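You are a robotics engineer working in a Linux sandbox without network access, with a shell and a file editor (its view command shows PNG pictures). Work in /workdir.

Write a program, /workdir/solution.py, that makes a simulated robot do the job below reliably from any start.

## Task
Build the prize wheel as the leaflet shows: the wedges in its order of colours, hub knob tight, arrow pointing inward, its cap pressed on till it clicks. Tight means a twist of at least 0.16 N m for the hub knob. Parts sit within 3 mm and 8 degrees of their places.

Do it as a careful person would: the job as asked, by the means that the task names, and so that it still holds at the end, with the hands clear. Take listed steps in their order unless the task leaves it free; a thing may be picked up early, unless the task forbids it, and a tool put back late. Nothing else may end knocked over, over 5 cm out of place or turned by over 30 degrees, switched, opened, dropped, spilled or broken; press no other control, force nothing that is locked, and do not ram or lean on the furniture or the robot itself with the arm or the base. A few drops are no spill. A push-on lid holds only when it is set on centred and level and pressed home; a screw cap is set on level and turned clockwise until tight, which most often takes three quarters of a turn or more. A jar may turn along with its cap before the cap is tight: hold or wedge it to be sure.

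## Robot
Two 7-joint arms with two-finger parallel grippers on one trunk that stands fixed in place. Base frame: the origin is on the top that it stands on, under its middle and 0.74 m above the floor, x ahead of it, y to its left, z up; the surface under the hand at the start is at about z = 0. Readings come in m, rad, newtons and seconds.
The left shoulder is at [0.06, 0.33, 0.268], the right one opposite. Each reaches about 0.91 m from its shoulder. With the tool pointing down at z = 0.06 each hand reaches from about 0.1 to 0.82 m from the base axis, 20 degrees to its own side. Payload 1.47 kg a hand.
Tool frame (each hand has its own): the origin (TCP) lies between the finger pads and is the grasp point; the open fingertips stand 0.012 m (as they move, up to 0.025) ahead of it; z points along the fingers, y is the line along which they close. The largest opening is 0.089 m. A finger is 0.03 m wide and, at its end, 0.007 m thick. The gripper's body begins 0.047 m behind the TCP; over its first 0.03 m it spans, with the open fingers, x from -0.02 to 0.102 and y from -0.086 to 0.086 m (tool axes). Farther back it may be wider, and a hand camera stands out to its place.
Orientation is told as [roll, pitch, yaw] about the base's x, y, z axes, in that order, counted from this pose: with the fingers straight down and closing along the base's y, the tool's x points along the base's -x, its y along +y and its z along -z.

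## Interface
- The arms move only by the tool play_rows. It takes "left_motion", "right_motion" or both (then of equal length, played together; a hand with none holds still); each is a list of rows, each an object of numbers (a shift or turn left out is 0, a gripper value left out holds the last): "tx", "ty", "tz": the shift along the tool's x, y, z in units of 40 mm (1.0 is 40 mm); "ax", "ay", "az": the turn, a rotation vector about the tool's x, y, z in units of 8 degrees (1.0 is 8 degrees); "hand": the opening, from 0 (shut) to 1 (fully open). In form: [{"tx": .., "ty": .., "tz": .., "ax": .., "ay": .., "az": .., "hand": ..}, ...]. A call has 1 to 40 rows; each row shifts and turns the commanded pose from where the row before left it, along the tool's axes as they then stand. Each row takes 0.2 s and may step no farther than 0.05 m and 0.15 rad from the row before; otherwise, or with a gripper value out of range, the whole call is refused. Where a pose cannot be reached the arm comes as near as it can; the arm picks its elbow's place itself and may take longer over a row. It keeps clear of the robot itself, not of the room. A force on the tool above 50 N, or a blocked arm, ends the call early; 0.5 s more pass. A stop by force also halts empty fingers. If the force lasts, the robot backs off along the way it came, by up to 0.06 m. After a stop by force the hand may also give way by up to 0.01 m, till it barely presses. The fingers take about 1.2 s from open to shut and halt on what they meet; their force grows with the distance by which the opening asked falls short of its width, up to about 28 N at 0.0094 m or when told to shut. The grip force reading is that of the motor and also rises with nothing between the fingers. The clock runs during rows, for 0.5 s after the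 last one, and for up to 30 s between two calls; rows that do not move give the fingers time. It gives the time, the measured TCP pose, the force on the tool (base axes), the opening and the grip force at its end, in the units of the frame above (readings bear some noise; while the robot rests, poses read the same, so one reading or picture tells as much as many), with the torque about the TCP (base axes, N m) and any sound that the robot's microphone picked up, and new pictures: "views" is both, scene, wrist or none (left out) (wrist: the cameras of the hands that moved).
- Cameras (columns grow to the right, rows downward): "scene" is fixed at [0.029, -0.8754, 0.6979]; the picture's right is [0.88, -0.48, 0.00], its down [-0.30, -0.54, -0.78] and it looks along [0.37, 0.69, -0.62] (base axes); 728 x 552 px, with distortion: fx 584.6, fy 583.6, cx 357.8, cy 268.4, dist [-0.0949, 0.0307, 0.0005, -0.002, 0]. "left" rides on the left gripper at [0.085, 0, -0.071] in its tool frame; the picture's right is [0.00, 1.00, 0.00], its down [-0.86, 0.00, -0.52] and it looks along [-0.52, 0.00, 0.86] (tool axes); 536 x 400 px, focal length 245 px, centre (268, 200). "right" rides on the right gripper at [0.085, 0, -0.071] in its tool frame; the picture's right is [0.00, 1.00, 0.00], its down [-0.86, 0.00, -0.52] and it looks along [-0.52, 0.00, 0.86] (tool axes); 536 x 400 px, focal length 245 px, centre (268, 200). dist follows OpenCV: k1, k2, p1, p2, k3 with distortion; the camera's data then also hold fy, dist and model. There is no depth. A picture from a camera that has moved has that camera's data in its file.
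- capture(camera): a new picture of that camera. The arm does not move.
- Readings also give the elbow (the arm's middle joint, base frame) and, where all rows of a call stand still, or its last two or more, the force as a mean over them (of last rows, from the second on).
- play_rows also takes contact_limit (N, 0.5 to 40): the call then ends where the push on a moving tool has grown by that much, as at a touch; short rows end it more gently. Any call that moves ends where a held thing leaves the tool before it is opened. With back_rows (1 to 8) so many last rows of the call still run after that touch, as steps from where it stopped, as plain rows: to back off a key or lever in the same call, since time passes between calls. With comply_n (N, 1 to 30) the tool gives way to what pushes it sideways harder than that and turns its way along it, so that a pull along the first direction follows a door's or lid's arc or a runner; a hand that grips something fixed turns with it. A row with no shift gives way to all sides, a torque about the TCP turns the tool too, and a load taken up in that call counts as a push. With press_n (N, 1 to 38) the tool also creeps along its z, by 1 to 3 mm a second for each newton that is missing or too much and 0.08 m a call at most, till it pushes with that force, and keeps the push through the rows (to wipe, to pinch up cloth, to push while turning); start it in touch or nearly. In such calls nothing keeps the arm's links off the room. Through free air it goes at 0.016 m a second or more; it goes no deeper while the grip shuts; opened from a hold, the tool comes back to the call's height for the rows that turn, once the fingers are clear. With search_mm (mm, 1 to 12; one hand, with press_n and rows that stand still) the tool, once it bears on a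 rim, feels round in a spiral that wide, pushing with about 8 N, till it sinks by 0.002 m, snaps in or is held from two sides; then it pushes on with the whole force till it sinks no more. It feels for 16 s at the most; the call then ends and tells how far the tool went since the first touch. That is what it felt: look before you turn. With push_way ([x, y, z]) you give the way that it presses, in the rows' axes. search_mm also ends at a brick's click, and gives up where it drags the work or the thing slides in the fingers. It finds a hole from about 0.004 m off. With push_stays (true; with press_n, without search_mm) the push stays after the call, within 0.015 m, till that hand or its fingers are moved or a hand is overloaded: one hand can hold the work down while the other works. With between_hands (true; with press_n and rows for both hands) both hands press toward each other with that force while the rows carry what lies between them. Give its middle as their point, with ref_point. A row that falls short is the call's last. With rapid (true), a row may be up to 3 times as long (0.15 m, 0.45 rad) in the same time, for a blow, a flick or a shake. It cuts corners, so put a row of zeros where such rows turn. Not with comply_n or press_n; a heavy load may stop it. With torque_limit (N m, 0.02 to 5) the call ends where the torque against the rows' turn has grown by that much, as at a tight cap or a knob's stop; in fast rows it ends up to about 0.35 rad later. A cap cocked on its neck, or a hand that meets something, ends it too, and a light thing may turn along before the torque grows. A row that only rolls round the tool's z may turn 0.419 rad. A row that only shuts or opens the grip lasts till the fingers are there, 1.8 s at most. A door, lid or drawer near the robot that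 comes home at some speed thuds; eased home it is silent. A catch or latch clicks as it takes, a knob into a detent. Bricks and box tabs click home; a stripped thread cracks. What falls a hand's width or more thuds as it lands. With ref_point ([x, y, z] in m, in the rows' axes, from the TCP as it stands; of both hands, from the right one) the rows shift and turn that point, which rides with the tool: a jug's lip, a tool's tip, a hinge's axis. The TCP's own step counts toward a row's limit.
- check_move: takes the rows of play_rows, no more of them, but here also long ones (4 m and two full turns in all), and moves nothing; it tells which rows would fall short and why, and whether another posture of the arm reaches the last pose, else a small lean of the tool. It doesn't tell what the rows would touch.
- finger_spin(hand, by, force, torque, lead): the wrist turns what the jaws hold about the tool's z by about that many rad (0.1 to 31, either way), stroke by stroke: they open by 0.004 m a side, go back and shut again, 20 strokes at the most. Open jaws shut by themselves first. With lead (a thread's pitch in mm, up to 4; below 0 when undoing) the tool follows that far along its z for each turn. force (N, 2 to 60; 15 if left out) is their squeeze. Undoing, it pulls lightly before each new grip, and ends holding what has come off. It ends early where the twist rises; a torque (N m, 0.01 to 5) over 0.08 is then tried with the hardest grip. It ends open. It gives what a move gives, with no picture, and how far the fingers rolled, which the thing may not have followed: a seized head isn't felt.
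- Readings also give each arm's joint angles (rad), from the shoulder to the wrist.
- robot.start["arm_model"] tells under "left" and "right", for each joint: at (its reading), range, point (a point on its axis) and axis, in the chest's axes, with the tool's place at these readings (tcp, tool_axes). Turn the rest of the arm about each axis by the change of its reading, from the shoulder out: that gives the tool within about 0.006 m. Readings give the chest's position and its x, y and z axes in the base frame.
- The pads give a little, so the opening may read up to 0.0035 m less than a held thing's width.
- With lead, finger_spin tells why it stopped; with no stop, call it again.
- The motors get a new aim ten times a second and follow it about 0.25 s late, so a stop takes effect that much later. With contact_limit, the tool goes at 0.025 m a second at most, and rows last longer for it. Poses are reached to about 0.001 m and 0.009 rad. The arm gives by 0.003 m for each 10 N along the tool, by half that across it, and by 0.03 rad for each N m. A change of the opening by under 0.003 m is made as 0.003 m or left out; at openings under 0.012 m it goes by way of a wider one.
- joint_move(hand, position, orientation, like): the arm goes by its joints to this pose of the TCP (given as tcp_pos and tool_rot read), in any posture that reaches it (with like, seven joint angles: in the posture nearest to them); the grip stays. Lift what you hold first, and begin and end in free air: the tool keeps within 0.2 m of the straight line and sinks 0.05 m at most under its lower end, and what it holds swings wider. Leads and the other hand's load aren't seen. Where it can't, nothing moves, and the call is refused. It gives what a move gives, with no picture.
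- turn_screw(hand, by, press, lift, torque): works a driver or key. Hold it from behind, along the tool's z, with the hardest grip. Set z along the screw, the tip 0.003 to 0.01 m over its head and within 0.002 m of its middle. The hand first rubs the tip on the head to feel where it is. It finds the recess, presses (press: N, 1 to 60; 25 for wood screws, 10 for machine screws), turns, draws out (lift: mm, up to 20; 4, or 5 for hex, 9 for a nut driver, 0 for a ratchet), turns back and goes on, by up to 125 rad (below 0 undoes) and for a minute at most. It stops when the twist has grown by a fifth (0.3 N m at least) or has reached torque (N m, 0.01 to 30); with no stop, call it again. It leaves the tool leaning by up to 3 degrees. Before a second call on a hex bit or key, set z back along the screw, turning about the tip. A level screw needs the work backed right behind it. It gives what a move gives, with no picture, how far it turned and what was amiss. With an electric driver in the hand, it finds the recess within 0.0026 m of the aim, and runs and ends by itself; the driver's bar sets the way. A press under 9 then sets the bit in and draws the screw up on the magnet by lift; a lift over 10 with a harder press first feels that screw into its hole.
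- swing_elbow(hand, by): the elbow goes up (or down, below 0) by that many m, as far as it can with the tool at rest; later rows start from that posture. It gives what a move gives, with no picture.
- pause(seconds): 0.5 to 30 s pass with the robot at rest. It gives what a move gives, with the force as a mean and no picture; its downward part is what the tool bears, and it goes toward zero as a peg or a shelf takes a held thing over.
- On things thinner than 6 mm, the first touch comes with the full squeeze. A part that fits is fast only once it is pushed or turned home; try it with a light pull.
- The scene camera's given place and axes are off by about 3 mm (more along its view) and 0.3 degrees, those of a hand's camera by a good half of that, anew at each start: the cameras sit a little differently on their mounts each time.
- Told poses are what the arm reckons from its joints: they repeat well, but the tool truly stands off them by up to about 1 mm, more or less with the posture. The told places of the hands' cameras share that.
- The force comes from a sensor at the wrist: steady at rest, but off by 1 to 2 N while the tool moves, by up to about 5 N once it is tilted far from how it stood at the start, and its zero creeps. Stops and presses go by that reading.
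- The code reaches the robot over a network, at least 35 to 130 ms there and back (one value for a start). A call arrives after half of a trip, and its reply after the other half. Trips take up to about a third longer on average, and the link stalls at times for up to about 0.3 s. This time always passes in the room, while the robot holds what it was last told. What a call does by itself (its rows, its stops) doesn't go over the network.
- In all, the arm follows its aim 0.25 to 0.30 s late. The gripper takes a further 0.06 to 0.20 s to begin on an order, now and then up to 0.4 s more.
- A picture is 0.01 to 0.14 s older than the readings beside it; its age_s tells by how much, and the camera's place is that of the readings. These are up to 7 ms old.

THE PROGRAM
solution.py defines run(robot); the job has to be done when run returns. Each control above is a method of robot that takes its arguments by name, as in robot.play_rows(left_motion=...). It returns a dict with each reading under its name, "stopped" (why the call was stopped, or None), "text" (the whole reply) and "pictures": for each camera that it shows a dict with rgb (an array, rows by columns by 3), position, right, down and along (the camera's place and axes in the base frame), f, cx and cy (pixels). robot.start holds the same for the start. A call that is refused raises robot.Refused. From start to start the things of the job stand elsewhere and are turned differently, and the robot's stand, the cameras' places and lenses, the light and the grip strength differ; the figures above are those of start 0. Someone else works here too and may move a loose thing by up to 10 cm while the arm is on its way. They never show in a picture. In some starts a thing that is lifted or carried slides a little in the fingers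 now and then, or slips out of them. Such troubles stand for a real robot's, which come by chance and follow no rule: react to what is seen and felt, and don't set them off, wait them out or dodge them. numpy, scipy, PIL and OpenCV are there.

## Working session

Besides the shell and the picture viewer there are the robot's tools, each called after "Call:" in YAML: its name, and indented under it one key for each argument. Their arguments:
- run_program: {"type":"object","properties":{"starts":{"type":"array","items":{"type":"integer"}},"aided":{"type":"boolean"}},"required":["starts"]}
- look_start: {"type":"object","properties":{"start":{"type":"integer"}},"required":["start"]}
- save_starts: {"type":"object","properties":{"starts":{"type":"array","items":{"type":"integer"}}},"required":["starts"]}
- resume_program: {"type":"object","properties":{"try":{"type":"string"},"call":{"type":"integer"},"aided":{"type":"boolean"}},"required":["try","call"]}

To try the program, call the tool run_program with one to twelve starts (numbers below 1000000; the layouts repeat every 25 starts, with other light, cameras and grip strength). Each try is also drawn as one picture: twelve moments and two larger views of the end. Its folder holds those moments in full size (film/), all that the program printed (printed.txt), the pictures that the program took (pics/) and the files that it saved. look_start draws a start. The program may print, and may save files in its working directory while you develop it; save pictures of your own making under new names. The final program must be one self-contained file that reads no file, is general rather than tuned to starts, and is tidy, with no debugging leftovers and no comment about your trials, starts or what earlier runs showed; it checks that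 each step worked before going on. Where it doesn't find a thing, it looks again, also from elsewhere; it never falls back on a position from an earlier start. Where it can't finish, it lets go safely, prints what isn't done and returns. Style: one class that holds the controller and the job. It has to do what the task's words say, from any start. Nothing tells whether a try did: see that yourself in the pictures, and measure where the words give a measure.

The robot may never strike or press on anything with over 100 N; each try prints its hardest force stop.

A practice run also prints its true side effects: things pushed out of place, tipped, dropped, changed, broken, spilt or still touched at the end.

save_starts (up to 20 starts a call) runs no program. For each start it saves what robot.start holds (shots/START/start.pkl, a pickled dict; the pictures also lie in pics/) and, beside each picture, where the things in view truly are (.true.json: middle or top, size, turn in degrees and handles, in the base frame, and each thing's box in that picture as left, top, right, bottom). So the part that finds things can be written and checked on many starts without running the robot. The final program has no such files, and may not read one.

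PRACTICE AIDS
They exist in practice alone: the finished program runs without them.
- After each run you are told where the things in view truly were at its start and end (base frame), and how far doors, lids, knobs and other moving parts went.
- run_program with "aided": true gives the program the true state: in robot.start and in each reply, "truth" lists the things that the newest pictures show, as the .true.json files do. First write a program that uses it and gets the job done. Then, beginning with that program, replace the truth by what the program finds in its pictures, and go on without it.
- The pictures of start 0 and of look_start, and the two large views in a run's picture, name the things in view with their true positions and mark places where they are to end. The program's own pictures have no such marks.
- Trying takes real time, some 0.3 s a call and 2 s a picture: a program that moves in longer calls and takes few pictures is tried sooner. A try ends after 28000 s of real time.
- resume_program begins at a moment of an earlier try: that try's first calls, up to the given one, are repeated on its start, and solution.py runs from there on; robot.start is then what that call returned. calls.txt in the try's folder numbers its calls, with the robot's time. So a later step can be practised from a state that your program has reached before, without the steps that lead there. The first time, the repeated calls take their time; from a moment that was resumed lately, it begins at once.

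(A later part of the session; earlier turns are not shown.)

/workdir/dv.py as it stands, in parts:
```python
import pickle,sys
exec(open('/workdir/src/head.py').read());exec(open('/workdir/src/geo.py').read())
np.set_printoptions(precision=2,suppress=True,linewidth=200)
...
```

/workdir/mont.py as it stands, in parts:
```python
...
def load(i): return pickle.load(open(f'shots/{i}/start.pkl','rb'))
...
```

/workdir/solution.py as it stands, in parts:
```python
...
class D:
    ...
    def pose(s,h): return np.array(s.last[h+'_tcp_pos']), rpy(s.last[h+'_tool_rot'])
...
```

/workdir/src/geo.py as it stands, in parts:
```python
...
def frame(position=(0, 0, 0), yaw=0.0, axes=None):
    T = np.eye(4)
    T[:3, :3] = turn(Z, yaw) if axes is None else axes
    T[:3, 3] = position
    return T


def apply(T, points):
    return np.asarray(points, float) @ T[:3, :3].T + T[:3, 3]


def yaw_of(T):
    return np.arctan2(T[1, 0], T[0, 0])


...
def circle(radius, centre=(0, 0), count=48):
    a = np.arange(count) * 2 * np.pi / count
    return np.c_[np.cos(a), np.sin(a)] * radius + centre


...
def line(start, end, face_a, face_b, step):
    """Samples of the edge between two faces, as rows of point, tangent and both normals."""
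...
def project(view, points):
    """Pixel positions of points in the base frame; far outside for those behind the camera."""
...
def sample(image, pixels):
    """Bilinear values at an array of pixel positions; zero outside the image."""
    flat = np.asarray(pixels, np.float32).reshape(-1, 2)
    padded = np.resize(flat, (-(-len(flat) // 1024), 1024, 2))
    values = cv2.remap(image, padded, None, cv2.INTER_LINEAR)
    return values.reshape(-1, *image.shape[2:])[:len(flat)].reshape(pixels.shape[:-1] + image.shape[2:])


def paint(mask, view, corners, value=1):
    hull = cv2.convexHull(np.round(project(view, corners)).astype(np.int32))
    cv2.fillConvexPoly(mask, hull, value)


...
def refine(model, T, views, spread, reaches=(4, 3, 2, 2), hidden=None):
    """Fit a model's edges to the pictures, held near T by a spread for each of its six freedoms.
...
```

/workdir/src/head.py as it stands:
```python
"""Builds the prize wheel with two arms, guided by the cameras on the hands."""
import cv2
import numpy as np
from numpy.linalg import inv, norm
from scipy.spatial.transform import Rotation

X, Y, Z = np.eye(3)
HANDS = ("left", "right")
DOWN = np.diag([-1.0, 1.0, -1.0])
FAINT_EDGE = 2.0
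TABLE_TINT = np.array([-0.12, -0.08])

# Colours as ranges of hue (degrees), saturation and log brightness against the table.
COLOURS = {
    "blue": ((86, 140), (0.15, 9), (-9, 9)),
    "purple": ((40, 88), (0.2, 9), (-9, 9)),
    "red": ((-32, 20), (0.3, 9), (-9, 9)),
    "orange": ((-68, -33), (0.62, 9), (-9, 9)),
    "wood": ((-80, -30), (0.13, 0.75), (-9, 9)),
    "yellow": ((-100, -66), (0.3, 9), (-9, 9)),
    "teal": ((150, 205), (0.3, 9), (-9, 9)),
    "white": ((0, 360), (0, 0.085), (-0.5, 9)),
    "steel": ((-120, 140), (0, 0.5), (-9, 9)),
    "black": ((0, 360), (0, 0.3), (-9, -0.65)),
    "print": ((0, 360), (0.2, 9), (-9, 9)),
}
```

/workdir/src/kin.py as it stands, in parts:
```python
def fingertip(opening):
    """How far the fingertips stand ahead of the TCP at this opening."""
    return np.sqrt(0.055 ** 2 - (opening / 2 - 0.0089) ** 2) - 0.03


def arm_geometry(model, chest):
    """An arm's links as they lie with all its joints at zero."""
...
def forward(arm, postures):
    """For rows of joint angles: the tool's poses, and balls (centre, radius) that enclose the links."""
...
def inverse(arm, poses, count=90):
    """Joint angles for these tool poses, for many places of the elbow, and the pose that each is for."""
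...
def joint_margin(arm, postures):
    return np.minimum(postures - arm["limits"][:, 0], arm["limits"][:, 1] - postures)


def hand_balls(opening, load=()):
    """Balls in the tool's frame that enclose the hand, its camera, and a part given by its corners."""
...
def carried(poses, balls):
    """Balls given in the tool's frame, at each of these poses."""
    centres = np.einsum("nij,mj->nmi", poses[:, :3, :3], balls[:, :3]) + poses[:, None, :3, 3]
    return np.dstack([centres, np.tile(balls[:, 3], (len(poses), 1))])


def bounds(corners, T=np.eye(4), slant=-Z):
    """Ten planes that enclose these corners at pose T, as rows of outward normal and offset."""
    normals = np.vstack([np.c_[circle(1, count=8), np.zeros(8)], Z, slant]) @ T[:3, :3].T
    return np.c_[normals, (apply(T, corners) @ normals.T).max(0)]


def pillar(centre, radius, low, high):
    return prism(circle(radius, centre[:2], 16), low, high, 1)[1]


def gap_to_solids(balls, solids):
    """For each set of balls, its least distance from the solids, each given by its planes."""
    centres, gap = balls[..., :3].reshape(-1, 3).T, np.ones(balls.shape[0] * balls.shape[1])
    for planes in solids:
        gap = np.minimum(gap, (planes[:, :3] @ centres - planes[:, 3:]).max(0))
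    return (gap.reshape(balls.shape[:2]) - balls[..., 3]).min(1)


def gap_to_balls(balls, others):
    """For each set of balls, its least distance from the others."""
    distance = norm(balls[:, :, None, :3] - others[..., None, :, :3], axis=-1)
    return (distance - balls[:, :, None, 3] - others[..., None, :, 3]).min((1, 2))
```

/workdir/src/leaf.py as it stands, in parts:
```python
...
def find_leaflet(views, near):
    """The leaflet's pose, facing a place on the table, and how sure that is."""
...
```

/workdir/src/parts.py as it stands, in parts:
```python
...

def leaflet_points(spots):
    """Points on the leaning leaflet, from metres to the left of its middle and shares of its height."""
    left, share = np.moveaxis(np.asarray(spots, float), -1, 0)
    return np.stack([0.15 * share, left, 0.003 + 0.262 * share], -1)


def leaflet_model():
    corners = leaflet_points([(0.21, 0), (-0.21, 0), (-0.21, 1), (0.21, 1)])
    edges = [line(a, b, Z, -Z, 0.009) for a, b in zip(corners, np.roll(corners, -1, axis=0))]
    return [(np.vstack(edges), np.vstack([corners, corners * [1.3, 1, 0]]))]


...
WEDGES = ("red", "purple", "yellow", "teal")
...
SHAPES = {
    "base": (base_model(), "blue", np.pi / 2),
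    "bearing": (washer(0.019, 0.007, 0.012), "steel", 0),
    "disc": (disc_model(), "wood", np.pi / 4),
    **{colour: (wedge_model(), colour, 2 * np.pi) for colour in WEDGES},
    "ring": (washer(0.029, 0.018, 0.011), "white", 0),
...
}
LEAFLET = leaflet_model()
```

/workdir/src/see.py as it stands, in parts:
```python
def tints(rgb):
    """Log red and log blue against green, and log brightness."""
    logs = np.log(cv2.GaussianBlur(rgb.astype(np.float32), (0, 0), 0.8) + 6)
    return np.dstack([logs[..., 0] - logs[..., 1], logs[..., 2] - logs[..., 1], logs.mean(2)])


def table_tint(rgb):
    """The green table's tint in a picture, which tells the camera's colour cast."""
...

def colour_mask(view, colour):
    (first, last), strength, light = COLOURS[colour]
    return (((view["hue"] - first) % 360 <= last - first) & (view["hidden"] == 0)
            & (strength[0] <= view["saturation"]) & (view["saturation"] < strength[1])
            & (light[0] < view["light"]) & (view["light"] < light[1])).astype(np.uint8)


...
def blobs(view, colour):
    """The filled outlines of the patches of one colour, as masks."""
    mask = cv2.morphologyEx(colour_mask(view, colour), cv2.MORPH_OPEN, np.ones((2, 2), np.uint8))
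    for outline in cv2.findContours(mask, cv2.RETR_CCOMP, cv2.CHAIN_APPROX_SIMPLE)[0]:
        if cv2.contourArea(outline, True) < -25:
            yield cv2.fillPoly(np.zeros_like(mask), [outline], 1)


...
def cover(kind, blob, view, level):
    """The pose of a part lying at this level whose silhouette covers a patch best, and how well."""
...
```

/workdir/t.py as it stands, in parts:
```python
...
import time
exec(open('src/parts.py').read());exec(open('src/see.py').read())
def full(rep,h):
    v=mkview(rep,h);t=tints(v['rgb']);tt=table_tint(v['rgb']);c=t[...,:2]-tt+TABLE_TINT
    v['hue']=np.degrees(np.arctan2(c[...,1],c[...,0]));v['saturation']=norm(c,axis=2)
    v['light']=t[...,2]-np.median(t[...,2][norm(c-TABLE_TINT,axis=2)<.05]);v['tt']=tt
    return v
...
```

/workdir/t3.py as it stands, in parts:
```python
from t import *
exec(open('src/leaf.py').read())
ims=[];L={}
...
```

```bash
cd /workdir && python3 - <<'E'
s=open('src/head.py').read()
s=s.replace('FAINT_EDGE = 2.0\n','''LENS = np.array([[0, -0.85588, -0.51718, 0.085], [1, 0, 0, 0], [0, -0.51718, 0.85588, -0.071], [0, 0, 0, 1]])
WIDEST = 0.0888
FAINT_EDGE = 2.0
''')
open('src/head.py','w').write(s)
s=open('src/parts.py').read()
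s=s.replace('''def leaflet_points(''','''def finger_model():
    """Edges of the fully open fingers in the tool's frame."""
    tip, edges = fingertip(WIDEST), []
    for ends in ([[0.011, 0, -0.00135], [-0.011, 0, -0.00135]], [[-0.0146, 0, -0.004], [-0.0146, 0, -0.03]],
                 [[0.0135, 0.002, 0], [0.0135, 0.0055, 0]], [[0.015, 0.00734, -0.002], [0.015, 0.00734, -0.012]],
                 [[0.015, 0.00826, -0.017], [0.015, 0.00826, -0.035]]):
        edges += [line(*(np.add(ends, [0, WIDEST / 2, tip]) * [1, side, 1]), Z, -Z, 0.0008) for side in (1, -1)]
    return [(np.vstack(edges), np.zeros((0, 3)))]


def leaflet_points(''')
s=s.replace('LEAFLET = leaflet_model()','LEAFLET, FINGERS = leaflet_model(), finger_model()')
open('src/parts.py','w').write(s)
s=open('src/leaf.py').read()
s+='''def read_colours(views, leaflet):
    """The colours in the leaflet's view from above, clockwise from its upper left, and how clear they are."""
    angle, radius = np.meshgrid(np.pi * (0.75 - np.arange(8) / 4), [0.014, 0.018, 0.025], indexing="ij")
    spots = np.stack([-0.1215 - radius * np.cos(angle), 0.155 + radius * np.sin(angle) / 0.302], -1)
    shifts = np.mgrid[-4:5, -4:5].reshape(2, -1, 1, 1).transpose(1, 2, 3, 0) * [0.002, 0.002 / 0.302]
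    best = (0.0, None)
    for view in views:
        masks = np.dstack([colour_mask(view, colour) for colour in WEDGES]).astype(np.float32)
        for shares in sample(masks, project(view, apply(leaflet, leaflet_points(spots + shifts)))).mean(2):
            order = shares.argmax(1)
            if len(set(order[:4])) == 4 and (order[:4] == order[4:]).all() and shares.max(1).min() > best[0]:
                best = (shares.max(1).min(), [WEDGES[k] for k in order])
    return best[::-1]


'''
open('src/leaf.py','w').write(s)
E
cat > src/ctl.py <<'E'
class PrizeWheel:
    """The controller of both arms, and the job."""

    def __init__(self, robot):
        self.robot, self.state = robot, robot.start
        self.arms = {hand: arm_geometry(robot.start["arm_model"][hand], robot.start["chest position"])
                     for hand in HANDS}
        self.cast = {hand: table_tint(robot.start["pictures"][hand]["rgb"]) - TABLE_TINT for hand in HANDS}
        self.lens = dict.fromkeys(HANDS, LENS)
        self.finger_views = {hand: [] for hand in HANDS}
        self.load = dict.fromkeys(HANDS, ())
        self.leaflet = None
        self.parts = []

    # Readings and pictures

    def tool(self, hand):
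        axes = Rotation.from_euler("xyz", self.state[hand + "_tool_rot"]).as_matrix() @ DOWN
        return frame(self.state[hand + "_tcp_pos"], axes=axes)

    def joints(self, hand):
        return np.array(self.state[hand + "_joint angles"])

    def opening(self, hand):
        return self.state[hand + "_gripper_width"]

    def view(self, hand):
        """The newest picture of a hand's camera, prepared for finding colours and edges."""
        picture = self.state["pictures"][hand]
        axes = Rotation.from_matrix(np.c_[picture["right"], picture["down"], picture["along"]]).as_matrix()
        tool = frame(self.state[hand + "_tcp_pos"], axes=axes @ LENS[:3, :3].T)
        view = prepare(picture, self.cast[hand])
        if self.opening(hand) > WIDEST - 0.0005 and len(self.finger_views[hand]) < 4:
            self.finger_views[hand].append({**view, "pose": LENS, "hidden": view["hidden"].copy()})
            fingers, support = refine(FINGERS, np.eye(4), self.finger_views[hand], [0.002] * 6, (8, 6, 4, 3, 2, 2))
            if support > 0.5:
                self.lens[hand] = inv(fingers) @ LENS
        view.update(tool=tool, pose=tool @ self.lens[hand])
        hide_fingers(view, self.opening(hand))
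        return view

    def look(self, hand):
        self.play(hand, [{}], views="wrist")
        return self.view(hand)

    # What the arms have to keep clear of

    def fixtures(self, hand):
        """The wall, the leaflet, the neighbours' things, the camera mast and the other arm's column."""
        column = self.arms[other(hand)]["shoulder"]
        solids = [bounds(corners) for corners in (
            pillar((0, 0), 0.08, 0, 0.11), pillar((-0.08, 0), 0.08, 0, 1.0),
            pillar(column, 0.06, 0, 0.2), pillar(column, 0.085, 0.2, 0.33))]
        solids += [bounds(corners, self.leaflet) for corners in SURROUNDINGS]
        return solids + [bounds(LEAFLET[0][1], self.leaflet, np.array([-0.262, 0, 0.15]) / 0.302)]

    def solids(self, but=None):
        return [bounds(corners, part["pose"]) for part in self.parts if part is not but
                for _, corners in SHAPES[part["kind"]][0] if len(corners)]

    def own_gap(self, hand, links, tool_balls):
        """The room between the hand or wrist and the same arm's column and upper arm."""
        column = bounds(pillar(self.arms[hand]["shoulder"], 0.05, 0, 0.32))
        far_end = np.concatenate([links[:, 6:], tool_balls], 1)
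        return np.minimum(gap_to_solids(far_end, [column]), gap_to_balls(far_end, links[:, :2]) + 0.015)

    def body(self, hand, postures):
        """Balls that enclose the whole arm and what it holds, in each of these postures."""
        tools, links = forward(self.arms[hand], postures)
        return np.concatenate([links, carried(tools, hand_balls(self.opening(hand), self.load[hand]))], 1)

    def postures(self, hand, poses, opening, but=None, near=None, count=72):
        """For each tool pose the arm's best posture, and its strain: endless where there is none."""
        arm, fixtures = self.arms[hand], self.fixtures(hand)
        balls = carried(poses, hand_balls(opening))
        bulky = balls[0, :, 3] > 0.01
        solids = fixtures + self.solids(but)
        crowded = (strain(gap_to_solids(balls[:, bulky], solids + [TABLE]), 0.03)
                   + strain(gap_to_solids(balls[:, ~bulky], solids), 0.01))
        usable = np.flatnonzero(np.isfinite(crowded))
        costs, best = np.full(len(poses), np.inf), np.zeros((len(poses), 7))
        index, q = inverse(arm, poses[usable], count)
        if len(q):
            index, links = usable[index], forward(arm, q)[1]
            outward = np.cross(Z, links[:, 6, :3] - arm["shoulder"])
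            swing = np.sum((links[:, 2, :3] - arm["shoulder"]) * outward, 1) / norm(outward, axis=1)
            cost = (crowded[index] + strain(joint_margin(arm, q), 0.45).sum(1) + strain(3.0 - q[:, 3], 0.5)
                    + strain(gap_to_solids(links[:, 2:], fixtures + [TABLE]) - 0.01, 0.08)
                    + strain(self.own_gap(hand, links, balls[index][:, bulky]), 0.04)
                    + 20 * swing ** 2 + 0.15 * (q[:, 2] ** 2 + q[:, 4] ** 2))
            if near is not None:
                cost += 2 * np.abs(q - near).sum(1)
            order = np.argsort(-cost)
            costs[index[order]], best[index[order]] = cost[order], q[order]
        return best, costs

    # Moves

    def play(self, hand, rows, **options):
        self.state = self.robot.play_rows(**{hand + "_motion": rows}, **options)
        return self.state["stopped"]

    def rows(self, hand, goal, step=0.03):
        """Rows along the straight way to a pose."""
        change = inv(self.tool(hand)) @ goal
        spin = Rotation.from_matrix(change[:3, :3]).as_rotvec()
        count = int(min(40, max(1, np.ceil(norm(change[:3, 3]) / step), np.ceil(norm(spin) / 0.12))))
        shifts = change[:3, 3] @ Rotation.from_rotvec(np.outer(np.arange(count), spin / count)).as_matrix()
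        return [dict(zip(("tx", "ty", "tz", "ax", "ay", "az"),
                         map(float, np.r_[shift / 0.04, np.degrees(spin) / 8] / count))) for shift in shifts]

    def move(self, hand, goal, step=0.03, opening=None, **options):
        """Go straight to a pose, and tell why that was stopped, if it was."""
        rows = self.rows(hand, goal, step)
        if opening is not None:
            rows[0]["hand"] = min(opening / WIDEST, 1.0)
        return self.play(hand, rows, **options)

    def rise(self, hand, height, **options):
        return self.move(hand, frame([0, 0, height]) @ self.tool(hand), **options)

    def grip(self, hand, opening):
        self.play(hand, [{"hand": min(opening / WIDEST, 1.0)}])

    def route(self, hand, goal, blockers=None):
        """Postures by way of which the arm gets to a goal without touching anything."""
        arm, start = self.arms[hand], self.joints(hand)
        fixtures, solids = self.fixtures(hand), self.solids() + [TABLE]
        stops, checked = [start, goal], {}

        def clear(a, b):
            q = between(stops[a], stops[b])
            balls, tcp = self.body(hand, q), forward(arm, q)[0][:, :3, 3]
            gaps = [(gap_to_solids(balls[:, 2:], fixtures), 0.025), (gap_to_solids(balls[:, 6:], solids), 0.015),
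                    (self.own_gap(hand, balls[:, :8], balls[:, 8:]), 0.01)]
            if blockers is not None:
                gaps.append((gap_to_balls(balls, blockers), 0.02))
            ends = [k for k, stop in ((0, a), (-1, b)) if stop < 2]
            straight = np.linspace(tcp[0], tcp[-1], 20)
            return (all(gap.min() > min([wanted, *(gap[ends] - 0.003)]) for gap, wanted in gaps)
                    and norm(tcp[:, None] - straight, axis=2).min(1).max() < 0.15
                    and tcp[:, 2].min() > tcp[[0, -1], 2].min() - 0.035)

        if clear(0, 1):
            return [goal]
        for q in np.linspace(start, goal, 5):
            T = forward(arm, q)[0][0]
            outward = (T[:3, 3] - arm["shoulder"]) * [1, 1, 0]
            inward = outward * (0.33 / norm(outward) - 1)
            poses = np.array([frame(pull * inward + lift * Z) @ T for pull in (0, 1) for lift in (0, 0.05, 0.13, 0.28)])
            found, costs = self.postures(hand, poses, self.opening(hand), near=q, count=48)
            stops += list(found[np.isfinite(costs)])
        effort = 0.8 + np.abs(np.array(stops)[:, None] - stops).max(2) + 0.2 * norm(np.array(stops)[:, None] - stops, axis=2)
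        queue, reached = [(0.0, [0])], set()
        while queue:
            spent, way = heapq.heappop(queue)
            if way[-1] in reached or (len(way) > 1 and not clear(*way[-2:])):
                continue
            if way[-1] == 1:
                return [stops[k] for k in way[1:]]
            reached.add(way[-1])
            for k in set(range(len(stops))) - reached:
                ahead = effort[k, 1] * (k != 1) - effort[way[-1], 1] * (len(way) > 1)
                heapq.heappush(queue, (spent + effort[way[-1], k] + ahead, way + [k]))
        return None

    def follow(self, hand, route):
        for q in route:
            T = forward(self.arms[hand], q)[0][0]
            angles = Rotation.from_matrix(T[:3, :3] @ DOWN).as_euler("xyz")
            try:
                self.state = self.robot.joint_move(hand=hand, position=T[:3, 3].tolist(),
                                                   orientation=angles.tolist(), like=q.tolist())
            except self.robot.Refused:
                return False
            if self.state["stopped"]:
                return False
        return True

    def give_way(self, hand, swept):
        """Take an idle arm out of the room that the other one needs."""
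        if gap_to_balls(self.body(hand, self.joints(hand)), swept)[0] > 0.06:
            return True
        shoulder = self.arms[hand]["shoulder"]
        poses = np.array([frame([*shoulder[:2], 0.33], np.sign(shoulder[1]) * bearing)
                          @ frame([radius, 0, 0], np.pi) @ frame(axes=DOWN)
                          for bearing in np.arange(-0.3, 2.0, 0.3) for radius in (0.3, 0.45, 0.58)])
        q, costs = self.postures(hand, poses, self.opening(hand))
        costs += strain(gap_to_balls(self.body(hand, q), swept) - 0.02, 0.25) + 0.2 * np.abs(q - self.joints(hand)).max(1)
        blockers = self.body(other(hand), self.joints(other(hand)))[0]
        for k in ranked(costs)[:6]:
            route = self.route(hand, q[k], blockers)
            if route and self.follow(hand, route):
                return True
        return False

    def travel(self, hand, goal, then=None):
        """Go through free air to a posture, with room to go on to another one; tell whether that worked."""
        route = self.route(hand, goal)
        if route is None:
            return False
        stops = [self.joints(hand), *route, goal if then is None else then]
        swept = self.body(hand, np.vstack([between(a, b, 0.25) for a, b in zip(stops, stops[1:])])).reshape(-1, 4)
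        return self.give_way(other(hand), swept[swept[:, 3] != 0.004]) and self.follow(hand, route)

E
cat >> src/kin.py <<'E'
def strain(gap, wanted):
    """A cost that is nil with the wanted room, grows as it shrinks, and is endless without any."""
    return np.where(gap > 0, 3 * np.maximum(1 - gap / wanted, 0) ** 2, np.inf)


def ranked(costs):
    return np.argsort(costs)[:np.isfinite(costs).sum()]


def between(start, goal, step=0.04):
    """Postures on the even way from one to another."""
    return np.linspace(start, goal, int(np.abs((goal - start) * [1, 1, 1, 1, 0.6, 0.6, 0.3]).max() / step) + 3)


def other(hand):
    return HANDS[hand == "left"]


def box(low, high):
    return np.stack(np.meshgrid(*zip(low, high)), -1).reshape(-1, 3)


E
python3 - <<'E'
s=open('/workdir/src/head.py').read().replace('import cv2\n','import heapq\n\nimport cv2\n');open('/workdir/src/head.py','w').write(s)
s=open('/workdir/src/parts.py').read().replace('finger_model()\n\n','''finger_model()
TABLE = np.array([[0, 0, 1.0, 0]])

# In the leaflet's frame: where the kit is laid out, and the wall and the room kept for the neighbours' things.
WORK_AREA = np.array([[-0.62, -0.61], [0.19, 0.66]])
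SURROUNDINGS = [box((0.21, -3, -1), (2, 3, 3)), box((-0.7, -3, -1), (0.21, -0.68, 0.11)),
                box((-0.02, -3, -1), (0.21, -0.75, 0.28)), box((-0.02, 0.72, -1), (0.21, 3, 0.28))]

''');open('/workdir/src/parts.py','w').write(s)
s=open('/workdir/src/see.py').read().replace('def colour_mask(','''def prepare(picture, cast):
    """A picture's lens, its colours without the camera's cast, and its colour slopes."""
    values = tints(picture["rgb"])
    chroma = values[..., :2] - cast.astype(np.float32)
    off_table = norm(chroma - TABLE_TINT, axis=2)
    table = values[..., 2][off_table < 0.05]
    opponents = cv2.GaussianBlur(picture["rgb"].astype(np.float32), (0, 0), 0.6) @ OPPONENT_COLOURS
    return {"rgb": picture["rgb"], "dist": np.array(picture.get("dist", [0] * 5), float),
            "focal": np.array([picture["f"], picture.get("fy", picture["f"])]),
            "centre": np.array([picture["cx"], picture["cy"]]) - 0.5,
            "hue": np.degrees(np.arctan2(chroma[..., 1], chroma[..., 0])), "saturation": norm(chroma, axis=2),
            "off table": off_table, "light": values[..., 2] - (np.median(table) if len(table) > 500 else 4.8),
            "du": cv2.Sobel(opponents, -1, 1, 0, scale=1 / 8), "dv": cv2.Sobel(opponents, -1, 0, 1, scale=1 / 8),
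            "hidden": np.zeros(off_table.shape, np.uint8)}


def hide_fingers(view, opening):
    outline = ((0, 0), (0.008, 0), (0, 0.055), (0.012, 0.035), (0.02, 0.055))
    for side in (1, -1):
        paint(view["hidden"], view, apply(view["tool"], [[x, side * (opening / 2 + y), fingertip(opening) - z]
                                                         for x in (-0.016, 0.016) for y, z in outline]))
    view["hidden"][int(view["centre"][1] + 0.49 * view["focal"][1]):] = 1


def colour_mask(''');open('/workdir/src/see.py','w').write(s)
s=open('/workdir/src/head.py').read().replace('TABLE_TINT =','OPPONENT_COLOURS = np.array([[0.33, 0.9, -0.45], [0.34, -0.9, -0.45], [0.33, 0, 0.9]], np.float32)\nTABLE_TINT =');open('/workdir/src/head.py','w').write(s)
E
cat > src/survey.py <<'E'
    # Finding things

    def find_room(self):
        """Find the base, and the leaflet behind it, which also tells where the wall is."""
        views = [self.view(hand) for hand in HANDS]
        for spin in (0.7, -1.4, 0.7, None):
            fit, base = max([cover("base", blob, view, 0) for view in views for blob in blobs(view, "blue")]
                            + [(0, None)], key=lambda item: item[0])
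            if fit > 0.75:
                self.leaflet, sure = find_leaflet(views, base[:3, 3])
                if sure > 0.35:
                    return views
            for hand in HANDS if spin else ():
                self.move(hand, self.tool(hand) @ frame(yaw=spin * np.sign(self.joints(hand)[6] * self.arms[hand]["sign"][6]) * -1))
                views.append(self.look(hand))
        raise RuntimeError("the base and its leaflet are not to be seen")

    def screens(self, hand, view):
        """The parts of a picture that are taken up by the robot and the leaflet."""
        mask = np.zeros_like(view["hidden"])
        things = [pillar(self.arms[side]["shoulder"], radius, 0, top)
                  for side in HANDS for radius, top in ((0.068, 0.015), (0.05, 0.3))]
        things += [pillar((0, 0), 0.05, 0, 0.1), pillar((0, 0), 0.08, 0.08, 0.1), apply(self.leaflet, LEAFLET[0][1])]
        things += [ball[:3] + ball[3] * np.vstack([np.eye(3), -np.eye(3), box([-0.58] * 3, [0.58] * 3)])
                   for ball in self.body(other(hand), self.joints(other(hand)))[0]]
        for corners in things:
            ahead = apply(inv(view["pose"]), corners)[:, 2] > 0.02
            if ahead.any():
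                paint(mask, view, corners[ahead])
        return mask

    def survey(self, cells, height, view):
        """Yield views from above, each showing as many of these places as can be, till all have been seen."""
        (x0, y0), (x1, y1) = WORK_AREA
        poses = np.array([self.leaflet @ frame([x, y, height], yaw) @ frame(axes=DOWN)
                          for x in np.arange(x0, x1, 0.13) for y in np.arange(y0 + 0.05, y1, 0.13)
                          for yaw in np.arange(8) * np.pi / 4])
        stations = []
        for hand in HANDS:
            reach = norm(poses[:, :2, 3] - self.arms[hand]["shoulder"][:2], axis=1)
            within = poses[(reach > 0.25) & (reach < 0.66)]
            for T, q, cost in zip(within, *self.postures(hand, within, WIDEST, count=36)):
                if cost < 2:
                    stations.append((hand, q, cost, in_sight({**view, "pose": T @ LENS}, cells, 1.55 * (height + 0.07))))
        need = np.ones(len(cells))
        while stations:
            gains = [shown @ need / (6 + cost + np.abs(q - self.joints(hand)).max()) for hand, q, cost, shown in stations]
            hand, q, _, shown = stations.pop(int(np.argmax(gains)))
            if shown @ need < 0.9:
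                return
            if self.travel(hand, q):
                seen = self.look(hand)
                seen["hidden"] |= self.screens(hand, seen)
                need[shown] *= 0.5
                need[in_sight(seen, cells, 1.6 * (height + 0.07))] = 0
                yield seen

    def work_cells(self):
        """Places on the table where a part may lie."""
        (x0, y0), (x1, y1) = WORK_AREA
        grid = np.mgrid[x0 + 0.04:x1:0.05, y0 + 0.03:y1:0.05, 0:1].reshape(3, -1).T
        cells = apply(self.leaflet, grid[(grid[:, 0] < -0.02) | (np.abs(grid[:, 1]) > 0.23)])
        feet = np.array([[0, 0]] + [self.arms[hand]["shoulder"][:2] for hand in HANDS])
        return cells[(norm(cells[:, None, :2] - feet, axis=2).min(1) > 0.09) & (cells[:, 0] > 0.02)]

E
cat >> src/see.py <<'E'
def in_sight(view, points, distance):
    """Which of these points a view shows from nearby, with some free room round them."""
    around = points[:, None] + np.c_[circle(0.025, count=4), np.zeros(4)]
    return ((sample(1 - view["hidden"], project(view, around)) > 0).all(1)
            & (norm(points - view["pose"][:3, 3], axis=1) < distance))


E
cat > dev_survey.py <<'E'
import pickle,time
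def spy(robot,log):
    class R:
        start=robot.start;Refused=robot.Refused
        def __getattr__(s,name):
            def call(**k):
                t=time.time()
                try: r=getattr(robot,name)(**k)
                except robot.Refused as e:
                    print('REFUSED',name,k.get('hand'),np.round(k.get('position',[0]),3),np.round(k.get('like',[0]),2),e);raise
                log.append((name,k,r))
                if name=='joint_move': print(f"  t={r['t']} jm {k['hand']}",np.round(k['position'],3),np.round(k['like'],2),np.round(np.array(r[k['hand']+'_joint angles'])-k['like'],2),r['stopped'] or '')
                return r
            return call
    return R()
def run(robot):
    np.set_printoptions(precision=3,suppress=True,linewidth=200)
    log=[('start',{},robot.start)];w=PrizeWheel(spy(robot,log));t0=time.time()
    V=w.find_room();out=[]
    try:
        for v in w.survey(w.work_cells(),0.3,V[0]):
            V.append(v)
    finally:
        print(len(V),'views',read_colours(V,w.leaflet),'wall',time.time()-t0,'cpu',time.process_time())
        pickle.dump((log,w.leaflet,w.lens,[v['hidden'] for v in V]),open('log.pkl','wb'))
E
cat > build.sh <<'E'
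#!/bin/bash
cd /workdir
cat src/head.py src/geo.py <(echo; echo) src/kin.py src/parts.py src/see.py src/leaf.py src/ctl.py src/survey.py $(ls src/job.py 2>/dev/null) > lib.py
cat lib.py "$@" > solution.py
python3 -c "import ast;ast.parse(open('solution.py').read())"
E
chmod +x build.sh; ./build.sh dev_survey.py
cat > fake.py <<'E'
from lib import *
import pickle,time
np.set_printoptions(precision=3,suppress=True,linewidth=200)
def start(i): return pickle.load(open(f'/workdir/shots/{i}/start.pkl','rb'))
class Fake:
    Refused=KeyError
    def __init__(s,i): s.start=start(i);s.s=dict(s.start);s.t=0;s.n=0
    def joint_move(s,hand,position,orientation,like):
        s.t+=.8+1.15*np.abs(np.array(like)-s.s[hand+'_joint angles']).max();s.n+=1
        s.s=dict(s.s);s.s[hand+'_tcp_pos']=position;s.s[hand+'_tool_rot']=orientation;s.s[hand+'_joint angles']=like
        A=Rotation.from_euler('xyz',orientation).as_matrix()@DOWN@LENS[:3,:3]
        s.s['pictures']={**s.s['pictures'],hand:{**s.s['pictures'][hand],'right':A[:,0],'down':A[:,1],'along':A[:,2]}}
        return s.s
    def play_rows(s,**k): return s.s
if __name__=='__main__':
  for i in (0,1,6,14,19):
    r=Fake(i);w=PrizeWheel(r);t0=time.time();V=w.find_room();print(read_colours(V,w.leaflet))
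    P=[(v['tool'][:2,3],round(np.degrees(yaw_of(v['tool'])))) for v in w.survey(w.work_cells(),.3,V[0])]
    print(i,len(P),r.n,round(r.t),round(time.time()-t0,1),*P)
E
python3 fake.py
```

```text
(['red', 'purple', 'yellow', 'teal', 'red', 'purple', 'yellow', 'teal'], np.float32(1.0))
0 9 12 23 1.7 (array([0.215, 0.064]), 180) (array([ 0.344, -0.327]), 135) (array([0.478, 0.583]), 90) (array([ 0.473, -0.457]), 135) (array([ 0.215, -0.066]), -45) (array([0.605, 0.062]), -45) (array([0.348, 0.583]), 0) (array([ 0.343, -0.457]), 90) (array([0.606, 0.192]), -45)
(['red', 'purple', 'yellow', 'teal', 'red', 'purple', 'yellow', 'teal'], np.float32(0.7985026))
1 7 7 13 1.4 (array([ 0.179, -0.679]), -179) (array([ 0.299, -0.027]), -179) (array([ 0.441, -0.805]), -179) (array([0.427, 0.105]), -89) (array([ 0.299, -0.027]), -44) (array([-0.081, -0.683]), -179) (array([ 0.431, -0.155]), -89)
(['red', 'purple', 'yellow', 'teal', 'red', 'purple', 'yellow', 'teal'], np.float32(0.8645833))
6 8 15 30 1.7 (array([0.228, 0.164]), -179) (array([ 0.363, -0.224]), 91) (array([0.481, 0.687]), 91) (array([ 0.623, -0.221]), 46) (array([0.227, 0.294]), 1) (array([0.611, 0.689]), 46) (array([ 0.233, -0.226]), 1) (array([0.353, 0.556]), 46)
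(['red', 'purple', 'yellow', 'teal', 'red', 'purple', 'yellow', 'teal'], np.float32(0.75716144))
14 10 11 20 1.3 (array([ 0.324, -0.102]), -180) (array([ 0.693, -0.468]), 135) (array([0.14 , 0.081]), -180) (array([ 0.417, -0.377]), 90) (array([0.415, 0.174]), -135) (array([ 0.418, -0.745]), 90) (array([ 0.692, -0.285]), 90) (array([ 0.693, -0.468]), 90) (array([ 0.416, -0.194]), 45) (array([ 0.692, -0.285]), -45)
(['red', 'purple', 'yellow', 'teal', 'red', 'purple', 'yellow', 'teal'], np.float32(1.0))
19 7 7 13 1.6 (array([ 0.308, -0.14 ]), 180) (array([0.44, 0.38]), -90) (array([ 0.437, -0.4  ]), 90) (array([ 0.309, -0.01 ]), -45) (array([0.441, 0.64 ]), 90) (array([ 0.438, -0.27 ]), 90) (array([0.311, 0.64 ]), 90)
```

Call:
run_program:
  starts: [0,1,14,21]
  aided: true

```text
start 0: the program ran to its end; ended at 49 s after 24 calls; force stops 0; side effects: none; picture: runs/006_start0/film.png
truly, at the start (base frame, m): wheel base middle [0.414, -0.045, 0.042], turned -78.0 degrees; thrust bearing middle [0.422, -0.3, 0.006], turned 61.0 degrees; wheel disc middle [0.59, -0.381, 0.015], turned 79.0 degrees; teal wedge middle [0.378, 0.171, 0.013], turned -76.0 degrees; yellow wedge middle [0.177, 0.492, 0.013], turned -154.0 degrees; purple wedge middle [0.544, 0.268, 0.013], turned 179.0 degrees; red wedge middle [0.273, 0.298, 0.013], turned -6.0 degrees; teal wedge middle [0.535, 0.374, 0.013], turned 165.0 degrees; yellow wedge middle [0.156, 0.169, 0.013], turned 11.0 degrees; purple wedge middle [0.411, 0.297, 0.013], turned -162.0 degrees; red wedge middle [0.368, 0.504, 0.013], turned -98.0 degrees; keeper ring middle [0.155, -0.19, 0.006], turned 153.0 degrees; brass spacer middle [0.321, -0.236, 0.005], turned 4.0 degrees; pointer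 post middle [0.486, 0.157, 0.037], turned -58.0 degrees; pointer arrow middle [0.404, -0.533, 0.005], turned -116.0 degrees; hub knob middle [0.231, -0.299, 0.014], turned 12.0 degrees
truly, at the end (base frame, m): wheel base middle [0.414, -0.045, 0.042], turned -78.0 degrees; thrust bearing middle [0.422, -0.3, 0.006], turned 61.0 degrees; wheel disc middle [0.59, -0.381, 0.015], turned 79.0 degrees; teal wedge middle [0.378, 0.171, 0.013], turned -76.0 degrees; yellow wedge middle [0.177, 0.492, 0.013], turned -154.0 degrees; purple wedge middle [0.544, 0.268, 0.013], turned 179.0 degrees; red wedge middle [0.273, 0.298, 0.013], turned -6.0 degrees; teal wedge middle [0.535, 0.374, 0.013], turned 165.0 degrees; purple wedge middle [0.411, 0.297, 0.013], turned -162.0 degrees; red wedge middle [0.368, 0.504, 0.013], turned -98.0 degrees; keeper ring middle [0.155, -0.19, 0.006], turned 153.0 degrees; brass spacer middle [0.321, -0.236, 0.005], turned 4.0 degrees; pointer post middle [0.486, 0.157, 0.037], turned -58.0 degrees; pointer arrow middle [0.404, -0.533, 0.005], turned -116.0 degrees; hub knob middle [0.231, -0.299, 0.014], turned 12.0 degrees; pointer cap middle [0.456, -0.579, 0.008], turned 88.0 degrees
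  t=3.6 jm left [0.31  0.545 0.462] [-0.56 -0.4  -0.08  1.75 -0.08  1.79 -1.31] [ 0.01 -0.   -0.01  0.   -0.   -0.    0.01] 
  t=5.9 jm left [-0.072  0.895  0.33 ] [-1.8   0.38  0.    1.25  0.    1.51  0.  ] [ 0.02 -0.   -0.04  0.    0.02 -0.   -0.01] 
  t=8.0 jm right [0.215 0.064 0.3  ] [ 1.34 -0.19 -0.13  2.04 -0.03  1.29 -1.92] [-0.07  0.    0.06 -0.    0.01  0.   -0.01] 
  t=12.3 jm right [ 0.474 -0.327  0.3  ] [ 0.42 -0.24 -0.37  2.07 -0.09  1.3  -2.27] [-0. -0.  0.  0.  0.  0.  0.] 
  t=16.7 jm left [0.478 0.583 0.3  ] [-1.35  0.04  0.83  1.8  -0.03  1.31  1.05] [ 0.1  -0.   -0.1   0.    0.01 -0.   -0.01] 
  t=20.9 jm right [ 0.473 -0.528  0.322] [-0.12 -0.08 -0.3   1.86 -0.07  1.35 -1.7 ] [ 0.04 -0.   -0.04  0.01 -0.   -0.    0.01] 
  t=24.4 jm right [-0.072 -0.895  0.33 ] [-1.8   0.38  0.    1.25  0.    1.51  0.  ] [ 0.05 -0.   -0.06  0.    0.03  0.   -0.01] 
  t=27.7 jm left [ 0.42  -0.064  0.303] [ 0.25  0.23  0.66  1.6  -0.14  1.36  1.31] [ 0.01  0.   -0.01 -0.   -0.    0.   -0.  ] 
  t=29.1 jm left [ 0.214 -0.196  0.3  ] [ 0.76  0.29  0.63  1.53 -0.17  1.38  1.4 ] [ 0.02 -0.   -0.02 -0.    0.    0.   -0.  ] 
  t=33.4 jm left [0.476 0.323 0.3  ] [-0.06 -0.21  0.07  2.06  0.02  1.29  1.57] [ 0.01  0.   -0.01 -0.   -0.   -0.    0.  ] 
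  t=37.6 jm left [0.094 0.637 0.307] [-1.42 -0.59 -0.02  2.35 -0.02  1.38  1.31] [ 0.03 -0.   -0.02  0.   -0.01 -0.    0.01] 
  t=39.0 jm left [-0.042  0.585  0.3  ] [-1.88 -0.71 -0.05  2.44 -0.03  1.41  1.22] [ 0.03 -0.   -0.03 -0.   -0.01  0.    0.01] 
  t=42.7 jm right [ 0.473 -0.457  0.3  ] [-0.7  -0.17  0.37  2.01  0.06  1.3  -0.35] [ 0.03  0.   -0.02 -0.   -0.    0.    0.  ] 
  t=45.8 jm right [ 0.343 -0.587  0.3  ] [-0.93 -0.33  0.17  2.17  0.06  1.31  0.  ] [ 0.05  0.   -0.04  0.   -0.01 -0.    0.01] 
  t=48.3 jm right [ 0.604 -0.328  0.3  ] [-0.41  0.25  0.48  1.55 -0.12  1.37 -0.7 ] [ 0.01  0.   -0.   -0.01 -0.    0.01  0.  ] 
11 views (['red', 'purple', 'yellow', 'teal', 'red', 'purple', 'yellow', 'teal'], np.float32(1.0)) wall 67.63491129875183 cpu 3.161029

start 1: the program ran to its end; ended at 22 s after 14 calls; force stops 0; side effects: none; picture: runs/006_start1/film.png
truly, at the start (base frame, m): wheel base middle [0.284, -0.379, 0.042], turned 89.0 degrees; thrust bearing middle [0.092, -0.527, 0.006], turned 171.0 degrees; wheel disc middle [0.381, -0.692, 0.015], turned 3.0 degrees; teal wedge middle [0.29, -0.178, 0.013], turned -32.0 degrees; yellow wedge middle [0.152, 0.12, 0.013], turned -79.0 degrees; purple wedge middle [0.414, -0.088, 0.013], turned 9.0 degrees; red wedge middle [0.465, -0.34, 0.013], turned 179.0 degrees; teal wedge middle [0.473, 0.062, 0.013], turned -105.0 degrees; yellow wedge middle [0.152, -0.146, 0.013], turned 25.0 degrees; purple wedge middle [0.626, -0.076, 0.013], turned 165.0 degrees; red wedge middle [0.321, 0.081, 0.013], turned -16.0 degrees; keeper ring middle [0.066, -0.831, 0.006], turned -107.0 degrees; brass spacer middle [0.047, -0.675, 0.005], turned 169.0 degrees; pointer post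 middle [0.451, -0.172, 0.037], turned -115.0 degrees; pointer arrow middle [0.385, -0.89, 0.005], turned 101.0 degrees; hub knob middle [0.676, -0.713, 0.014], turned 118.0 degrees
truly, at the end (base frame, m): wheel base middle [0.284, -0.379, 0.042], turned 89.0 degrees; thrust bearing middle [0.092, -0.527, 0.006], turned 171.0 degrees; wheel disc middle [0.381, -0.692, 0.015], turned 3.0 degrees; teal wedge middle [0.29, -0.178, 0.013], turned -32.0 degrees; yellow wedge middle [0.152, 0.12, 0.013], turned -79.0 degrees; purple wedge middle [0.414, -0.088, 0.013], turned 9.0 degrees; red wedge middle [0.465, -0.34, 0.013], turned 179.0 degrees; teal wedge middle [0.473, 0.062, 0.013], turned -105.0 degrees; yellow wedge middle [0.152, -0.146, 0.013], turned 25.0 degrees; purple wedge middle [0.626, -0.076, 0.013], turned 165.0 degrees; red wedge middle [0.321, 0.081, 0.013], turned -16.0 degrees; keeper ring middle [0.066, -0.831, 0.006], turned -107.0 degrees; brass spacer middle [0.047, -0.675, 0.005], turned 169.0 degrees; pointer post middle [0.451, -0.172, 0.037], turned -115.0 degrees; pointer arrow middle [0.385, -0.89, 0.005], turned 101.0 degrees; hub knob middle [0.676, -0.713, 0.014], turned 118.0 degrees
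  t=3.0 jm right [ 0.179 -0.679  0.3  ] [-1.12 -0.38 -0.1   2.21 -0.04  1.31  1.92] [-0.01 -0.    0.01  0.    0.01 -0.   -0.  ] 
  t=5.3 jm left [ 0.299 -0.027  0.3  ] [ 1.35 -0.18 -0.34  2.01 -0.06  1.3  -2.09] [-0.05 -0.    0.04  0.01  0.01 -0.   -0.01] 
  t=8.3 jm right [ 0.441 -0.805  0.3  ] [-0.99  0.49  0.15  1.17 -0.07  1.48  2.27] [ 0.03 -0.   -0.04  0.    0.02 -0.   -0.01] 
  t=11.3 jm left [0.427 0.105 0.3  ] [ 0.25 -0.17  0.28  2.01  0.05  1.3  -1.05] [ 0.01  0.   -0.01 -0.   -0.    0.01  0.  ] 
  t=14.4 jm left [ 0.299 -0.027  0.3  ] [ 0.73 -0.17  0.23  2.01  0.04  1.3   0.17] [-0.02  0.    0.02 -0.    0.    0.01 -0.  ] 
  t=17.3 jm right [-0.081 -0.683  0.3  ] [-1.78 -0.34 -0.15  2.17 -0.05  1.31  1.22] [ 0.04  0.   -0.04 -0.   -0.01  0.    0.01] 
  t=20.8 jm left [ 0.431 -0.155  0.3  ] [ 1.07  0.51 -0.23  1.16  0.11  1.49 -0.7 ] [-0.01  0.    0.02 -0.   -0.01  0.    0.01] 
9 views (['red', 'purple', 'yellow', 'teal', 'red', 'purple', 'yellow', 'teal'], np.float32(0.7985026)) wall 32.408074140548706 cpu 2.385656525

start 14: the program ran to its end; ended at 37 s after 21 calls; force stops 0; side effects: none; picture: runs/006_start14/film.png
truly, at the start (base frame, m): wheel base middle [0.522, -0.228, 0.042], turned -46.0 degrees; thrust bearing middle [0.468, -0.478, 0.006], turned 57.0 degrees; wheel disc middle [0.744, -0.402, 0.015], turned -32.0 degrees; teal wedge middle [0.311, -0.157, 0.013], turned -6.0 degrees; yellow wedge middle [0.084, -0.136, 0.013], turned 172.0 degrees; purple wedge middle [0.404, -0.052, 0.013], turned -50.0 degrees; red wedge middle [0.21, -0.104, 0.013], turned 42.0 degrees; teal wedge middle [0.45, 0.189, 0.013], turned -31.0 degrees; yellow wedge middle [0.423, -0.407, 0.013], turned 36.0 degrees; purple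 wedge middle [0.205, -0.302, 0.013], turned 7.0 degrees; red wedge middle [0.297, 0.073, 0.013], turned 162.0 degrees; keeper ring middle [0.492, -0.561, 0.006], turned -36.0 degrees; brass spacer middle [0.875, -0.596, 0.005], turned 83.0 degrees; pointer post middle [0.481, -0.024, 0.037], turned -2.0 degrees; pointer arrow middle [0.662, -0.73, 0.005], turned 77.0 degrees; hub knob middle [0.57, -0.467, 0.014], turned -140.0 degrees
truly, at the end (base frame, m): wheel base middle [0.522, -0.228, 0.042], turned -46.0 degrees; thrust bearing middle [0.468, -0.478, 0.006], turned 57.0 degrees; wheel disc middle [0.744, -0.402, 0.015], turned -32.0 degrees; teal wedge middle [0.311, -0.157, 0.013], turned -6.0 degrees; yellow wedge middle [0.084, -0.136, 0.013], turned 172.0 degrees; purple wedge middle [0.404, -0.052, 0.013], turned -50.0 degrees; red wedge middle [0.21, -0.104, 0.013], turned 42.0 degrees; teal wedge middle [0.45, 0.189, 0.013], turned -31.0 degrees; yellow wedge middle [0.423, -0.407, 0.013], turned 36.0 degrees; purple wedge middle [0.205, -0.302, 0.013], turned 7.0 degrees; red wedge middle [0.297, 0.073, 0.013], turned 162.0 degrees; keeper ring middle [0.492, -0.561, 0.006], turned -36.0 degrees; brass spacer middle [0.875, -0.596, 0.005], turned 83.0 degrees; pointer post middle [0.481, -0.024, 0.037], turned -2.0 degrees; pointer arrow middle [0.662, -0.73, 0.005], turned 77.0 degrees; hub knob middle [0.57, -0.467, 0.014], turned -140.0 degrees
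  t=3.0 jm left [ 0.324 -0.102  0.3  ] [ 0.73  0.1   0.3   1.72 -0.03  1.33 -2.09] [ 0.15 -0.01 -0.16  0.01  0.01 -0.01 -0.01] 
  t=6.6 jm right [ 0.635 -0.398  0.454] [ 0.43  0.35 -0.6   1.08 -0.09  1.57 -2.62] [-0.03 -0.    0.04 -0.   -0.02  0.    0.01] 
  t=8.1 jm right [ 0.693 -0.468  0.3  ] [-0.14  0.73 -0.17  0.79  0.11  1.62 -2.62] [-0.02  0.01  0.03 -0.01 -0.03  0.01  0.01] 
  t=11.7 jm left [0.14  0.081 0.3  ] [ 1.19 -0.76  0.05  2.47  0.04  1.44 -1.92] [-0. -0. -0.  0.  0. -0. -0.] 
  t=15.2 jm right [ 0.417 -0.377  0.3  ] [-0.25 -0.41  0.1   2.23  0.04  1.32 -1.75] [ 0.03 -0.   -0.02  0.   -0.01 -0.    0.01] 
  t=18.7 jm left [0.415 0.174 0.3  ] [ 0.49 -0.31 -0.07  2.15 -0.02  1.3  -1.92] [ 0.  0. -0. -0. -0.  0.  0.] 
  t=22.2 jm right [ 0.418 -0.745  0.3  ] [-0.81  0.24 -0.06  1.53  0.02  1.37 -2.44] [ 0.01  0.01 -0.02 -0.01  0.01  0.   -0.01] 
  t=25.2 jm right [ 0.692 -0.285  0.3  ] [ 0.21  0.64 -0.26  0.96  0.15  1.56 -1.57] [-0.   -0.    0.02  0.   -0.01 -0.    0.01] 
  t=28.4 jm right [ 0.693 -0.468  0.3  ] [-0.29  0.73  0.17  0.79 -0.11  1.62 -1.75] [ 0.01  0.01 -0.01 -0.02  0.    0.01 -0.  ] 
  t=32.6 jm right [ 0.416 -0.194  0.3  ] [ 0.64 -0.34 -0.23  2.17 -0.08  1.31 -0.35] [-0.  0.  0. -0.  0.  0.  0.] 
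  t=35.8 jm right [ 0.692 -0.285  0.3  ] [ 0.03  0.63  0.07  0.96 -0.04  1.56  0.87] [ 0.   -0.   -0.01  0.    0.01 -0.    0.  ] 
12 views (['red', 'purple', 'yellow', 'teal', 'red', 'purple', 'yellow', 'teal'], np.float32(0.75716144)) wall 72.04055643081665 cpu 2.873878822

start 21: the program ran to its end; ended at 27 s after 17 calls; force stops 0; side effects: none; picture: runs/006_start21/film.png
truly, at the start (base frame, m): wheel base middle [0.363, 0.161, 0.042], turned 180.0 degrees; thrust bearing middle [0.126, 0.12, 0.006], turned 156.0 degrees; wheel disc middle [0.444, -0.1, 0.015], turned -80.0 degrees; teal wedge middle [0.113, 0.476, 0.013], turned 67.0 degrees; yellow wedge middle [0.265, 0.616, 0.013], turned 130.0 degrees; purple wedge middle [0.653, 0.57, 0.013], turned 178.0 degrees; red wedge middle [0.376, 0.359, 0.013], turned 108.0 degrees; teal wedge middle [0.53, 0.597, 0.013], turned 168.0 degrees; yellow wedge middle [0.201, 0.356, 0.013], turned -78.0 degrees; purple wedge middle [0.4, 0.492, 0.013], turned 165.0 degrees; red wedge middle [0.411, 0.638, 0.013], turned 126.0 degrees; keeper ring middle [0.252, -0.03, 0.006], turned 159.0 degrees; brass spacer middle [0.392, -0.295, 0.005], turned -119.0 degrees; pointer post middle [0.51, 0.249, 0.037], turned -83.0 degrees; hub knob middle [0.237, -0.112, 0.014], turned -107.0 degrees; pointer cap middle [0.738, -0.185, 0.008], turned -110.0 degrees
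truly, at the end (base frame, m): wheel base middle [0.363, 0.161, 0.042], turned 180.0 degrees; thrust bearing middle [0.126, 0.12, 0.006], turned 156.0 degrees; wheel disc middle [0.444, -0.1, 0.015], turned -80.0 degrees; teal wedge middle [0.113, 0.476, 0.013], turned 67.0 degrees; yellow wedge middle [0.265, 0.616, 0.013], turned 130.0 degrees; purple wedge middle [0.653, 0.57, 0.013], turned 178.0 degrees; red wedge middle [0.376, 0.359, 0.013], turned 108.0 degrees; teal wedge middle [0.53, 0.597, 0.013], turned 168.0 degrees; purple wedge middle [0.4, 0.492, 0.013], turned 165.0 degrees; red wedge middle [0.411, 0.638, 0.013], turned 126.0 degrees; keeper ring middle [0.252, -0.03, 0.006], turned 159.0 degrees; brass spacer middle [0.392, -0.295, 0.005], turned -119.0 degrees; pointer post middle [0.51, 0.249, 0.037], turned -83.0 degrees; pointer cap middle [0.738, -0.185, 0.008], turned -110.0 degrees; pad retainer middle [0.284, 0.81, 0.007], turned 180.0 degrees; dust pad middle [0.254, 0.905, 0.005], turned 180.0 degrees
  t=2.9 jm right [0.228 0.012 0.3  ] [ 0.86 -0.34  0.21  2.17  0.07  1.31 -2.09] [ 0.02 -0.   -0.02  0.   -0.01 -0.    0.01] 
  t=5.5 jm left [0.358 0.662 0.3  ] [-0.29 -0.13 -0.52  1.96 -0.07  1.3   1.57] [-0.01 -0.    0.01  0.   -0.   -0.    0.  ] 
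  t=8.1 jm right [ 0.488 -0.248  0.3  ] [ 0.74 -0.17 -0.51  1.99 -0.09  1.3  -2.09] [-0.03  0.    0.02  0.    0.    0.   -0.01] 
  t=11.3 jm left [0.358 0.532 0.3  ] [-0.64 -0.4   0.04  2.23  0.02  1.32  0.17] [ 0.03 -0.   -0.02  0.01 -0.01 -0.    0.  ] 
  t=14.7 jm left [0.228 0.012 0.3  ] [ 0.97 -0.41  0.1   2.23  0.04  1.32  1.05] [-0.03 -0.    0.03 -0.    0.01  0.   -0.  ] 
  t=17.8 jm left [0.648 0.428 0.331] [-0.08  0.46 -0.18  1.13  0.16  1.56  1.57] [ 0.    0.   -0.01 -0.    0.01  0.   -0.  ] 
  t=19.0 jm left [0.618 0.662 0.3  ] [-0.41  0.75 -0.29  0.77  0.2   1.64  1.75] [ 0.02 -0.   -0.05  0.01  0.04 -0.01 -0.01] 
  t=22.6 jm left [0.098 0.792 0.3  ] [-1.37 -0.05 -0.12  1.89 -0.01  1.3   0.87] [ 0.15 -0.   -0.15  0.   -0.01 -0.    0.01] 
  t=25.7 jm right [ 0.358 -0.248  0.3  ] [ 0.25 -0.58  0.01  2.36  0.01  1.36 -2.09] [ 0.02 -0.   -0.02 -0.   -0.01  0.    0.01] 
10 views (['red', 'purple', 'yellow', 'teal', 'red', 'purple', 'yellow', 'teal'], np.float32(0.9453125)) wall 41.567986488342285 cpu 2.914171579
```

```bash
ls /workdir/runs
```

```text
003_start19
004_start19
005_start19
006_start0
006_start1
006_start14
006_start21
```

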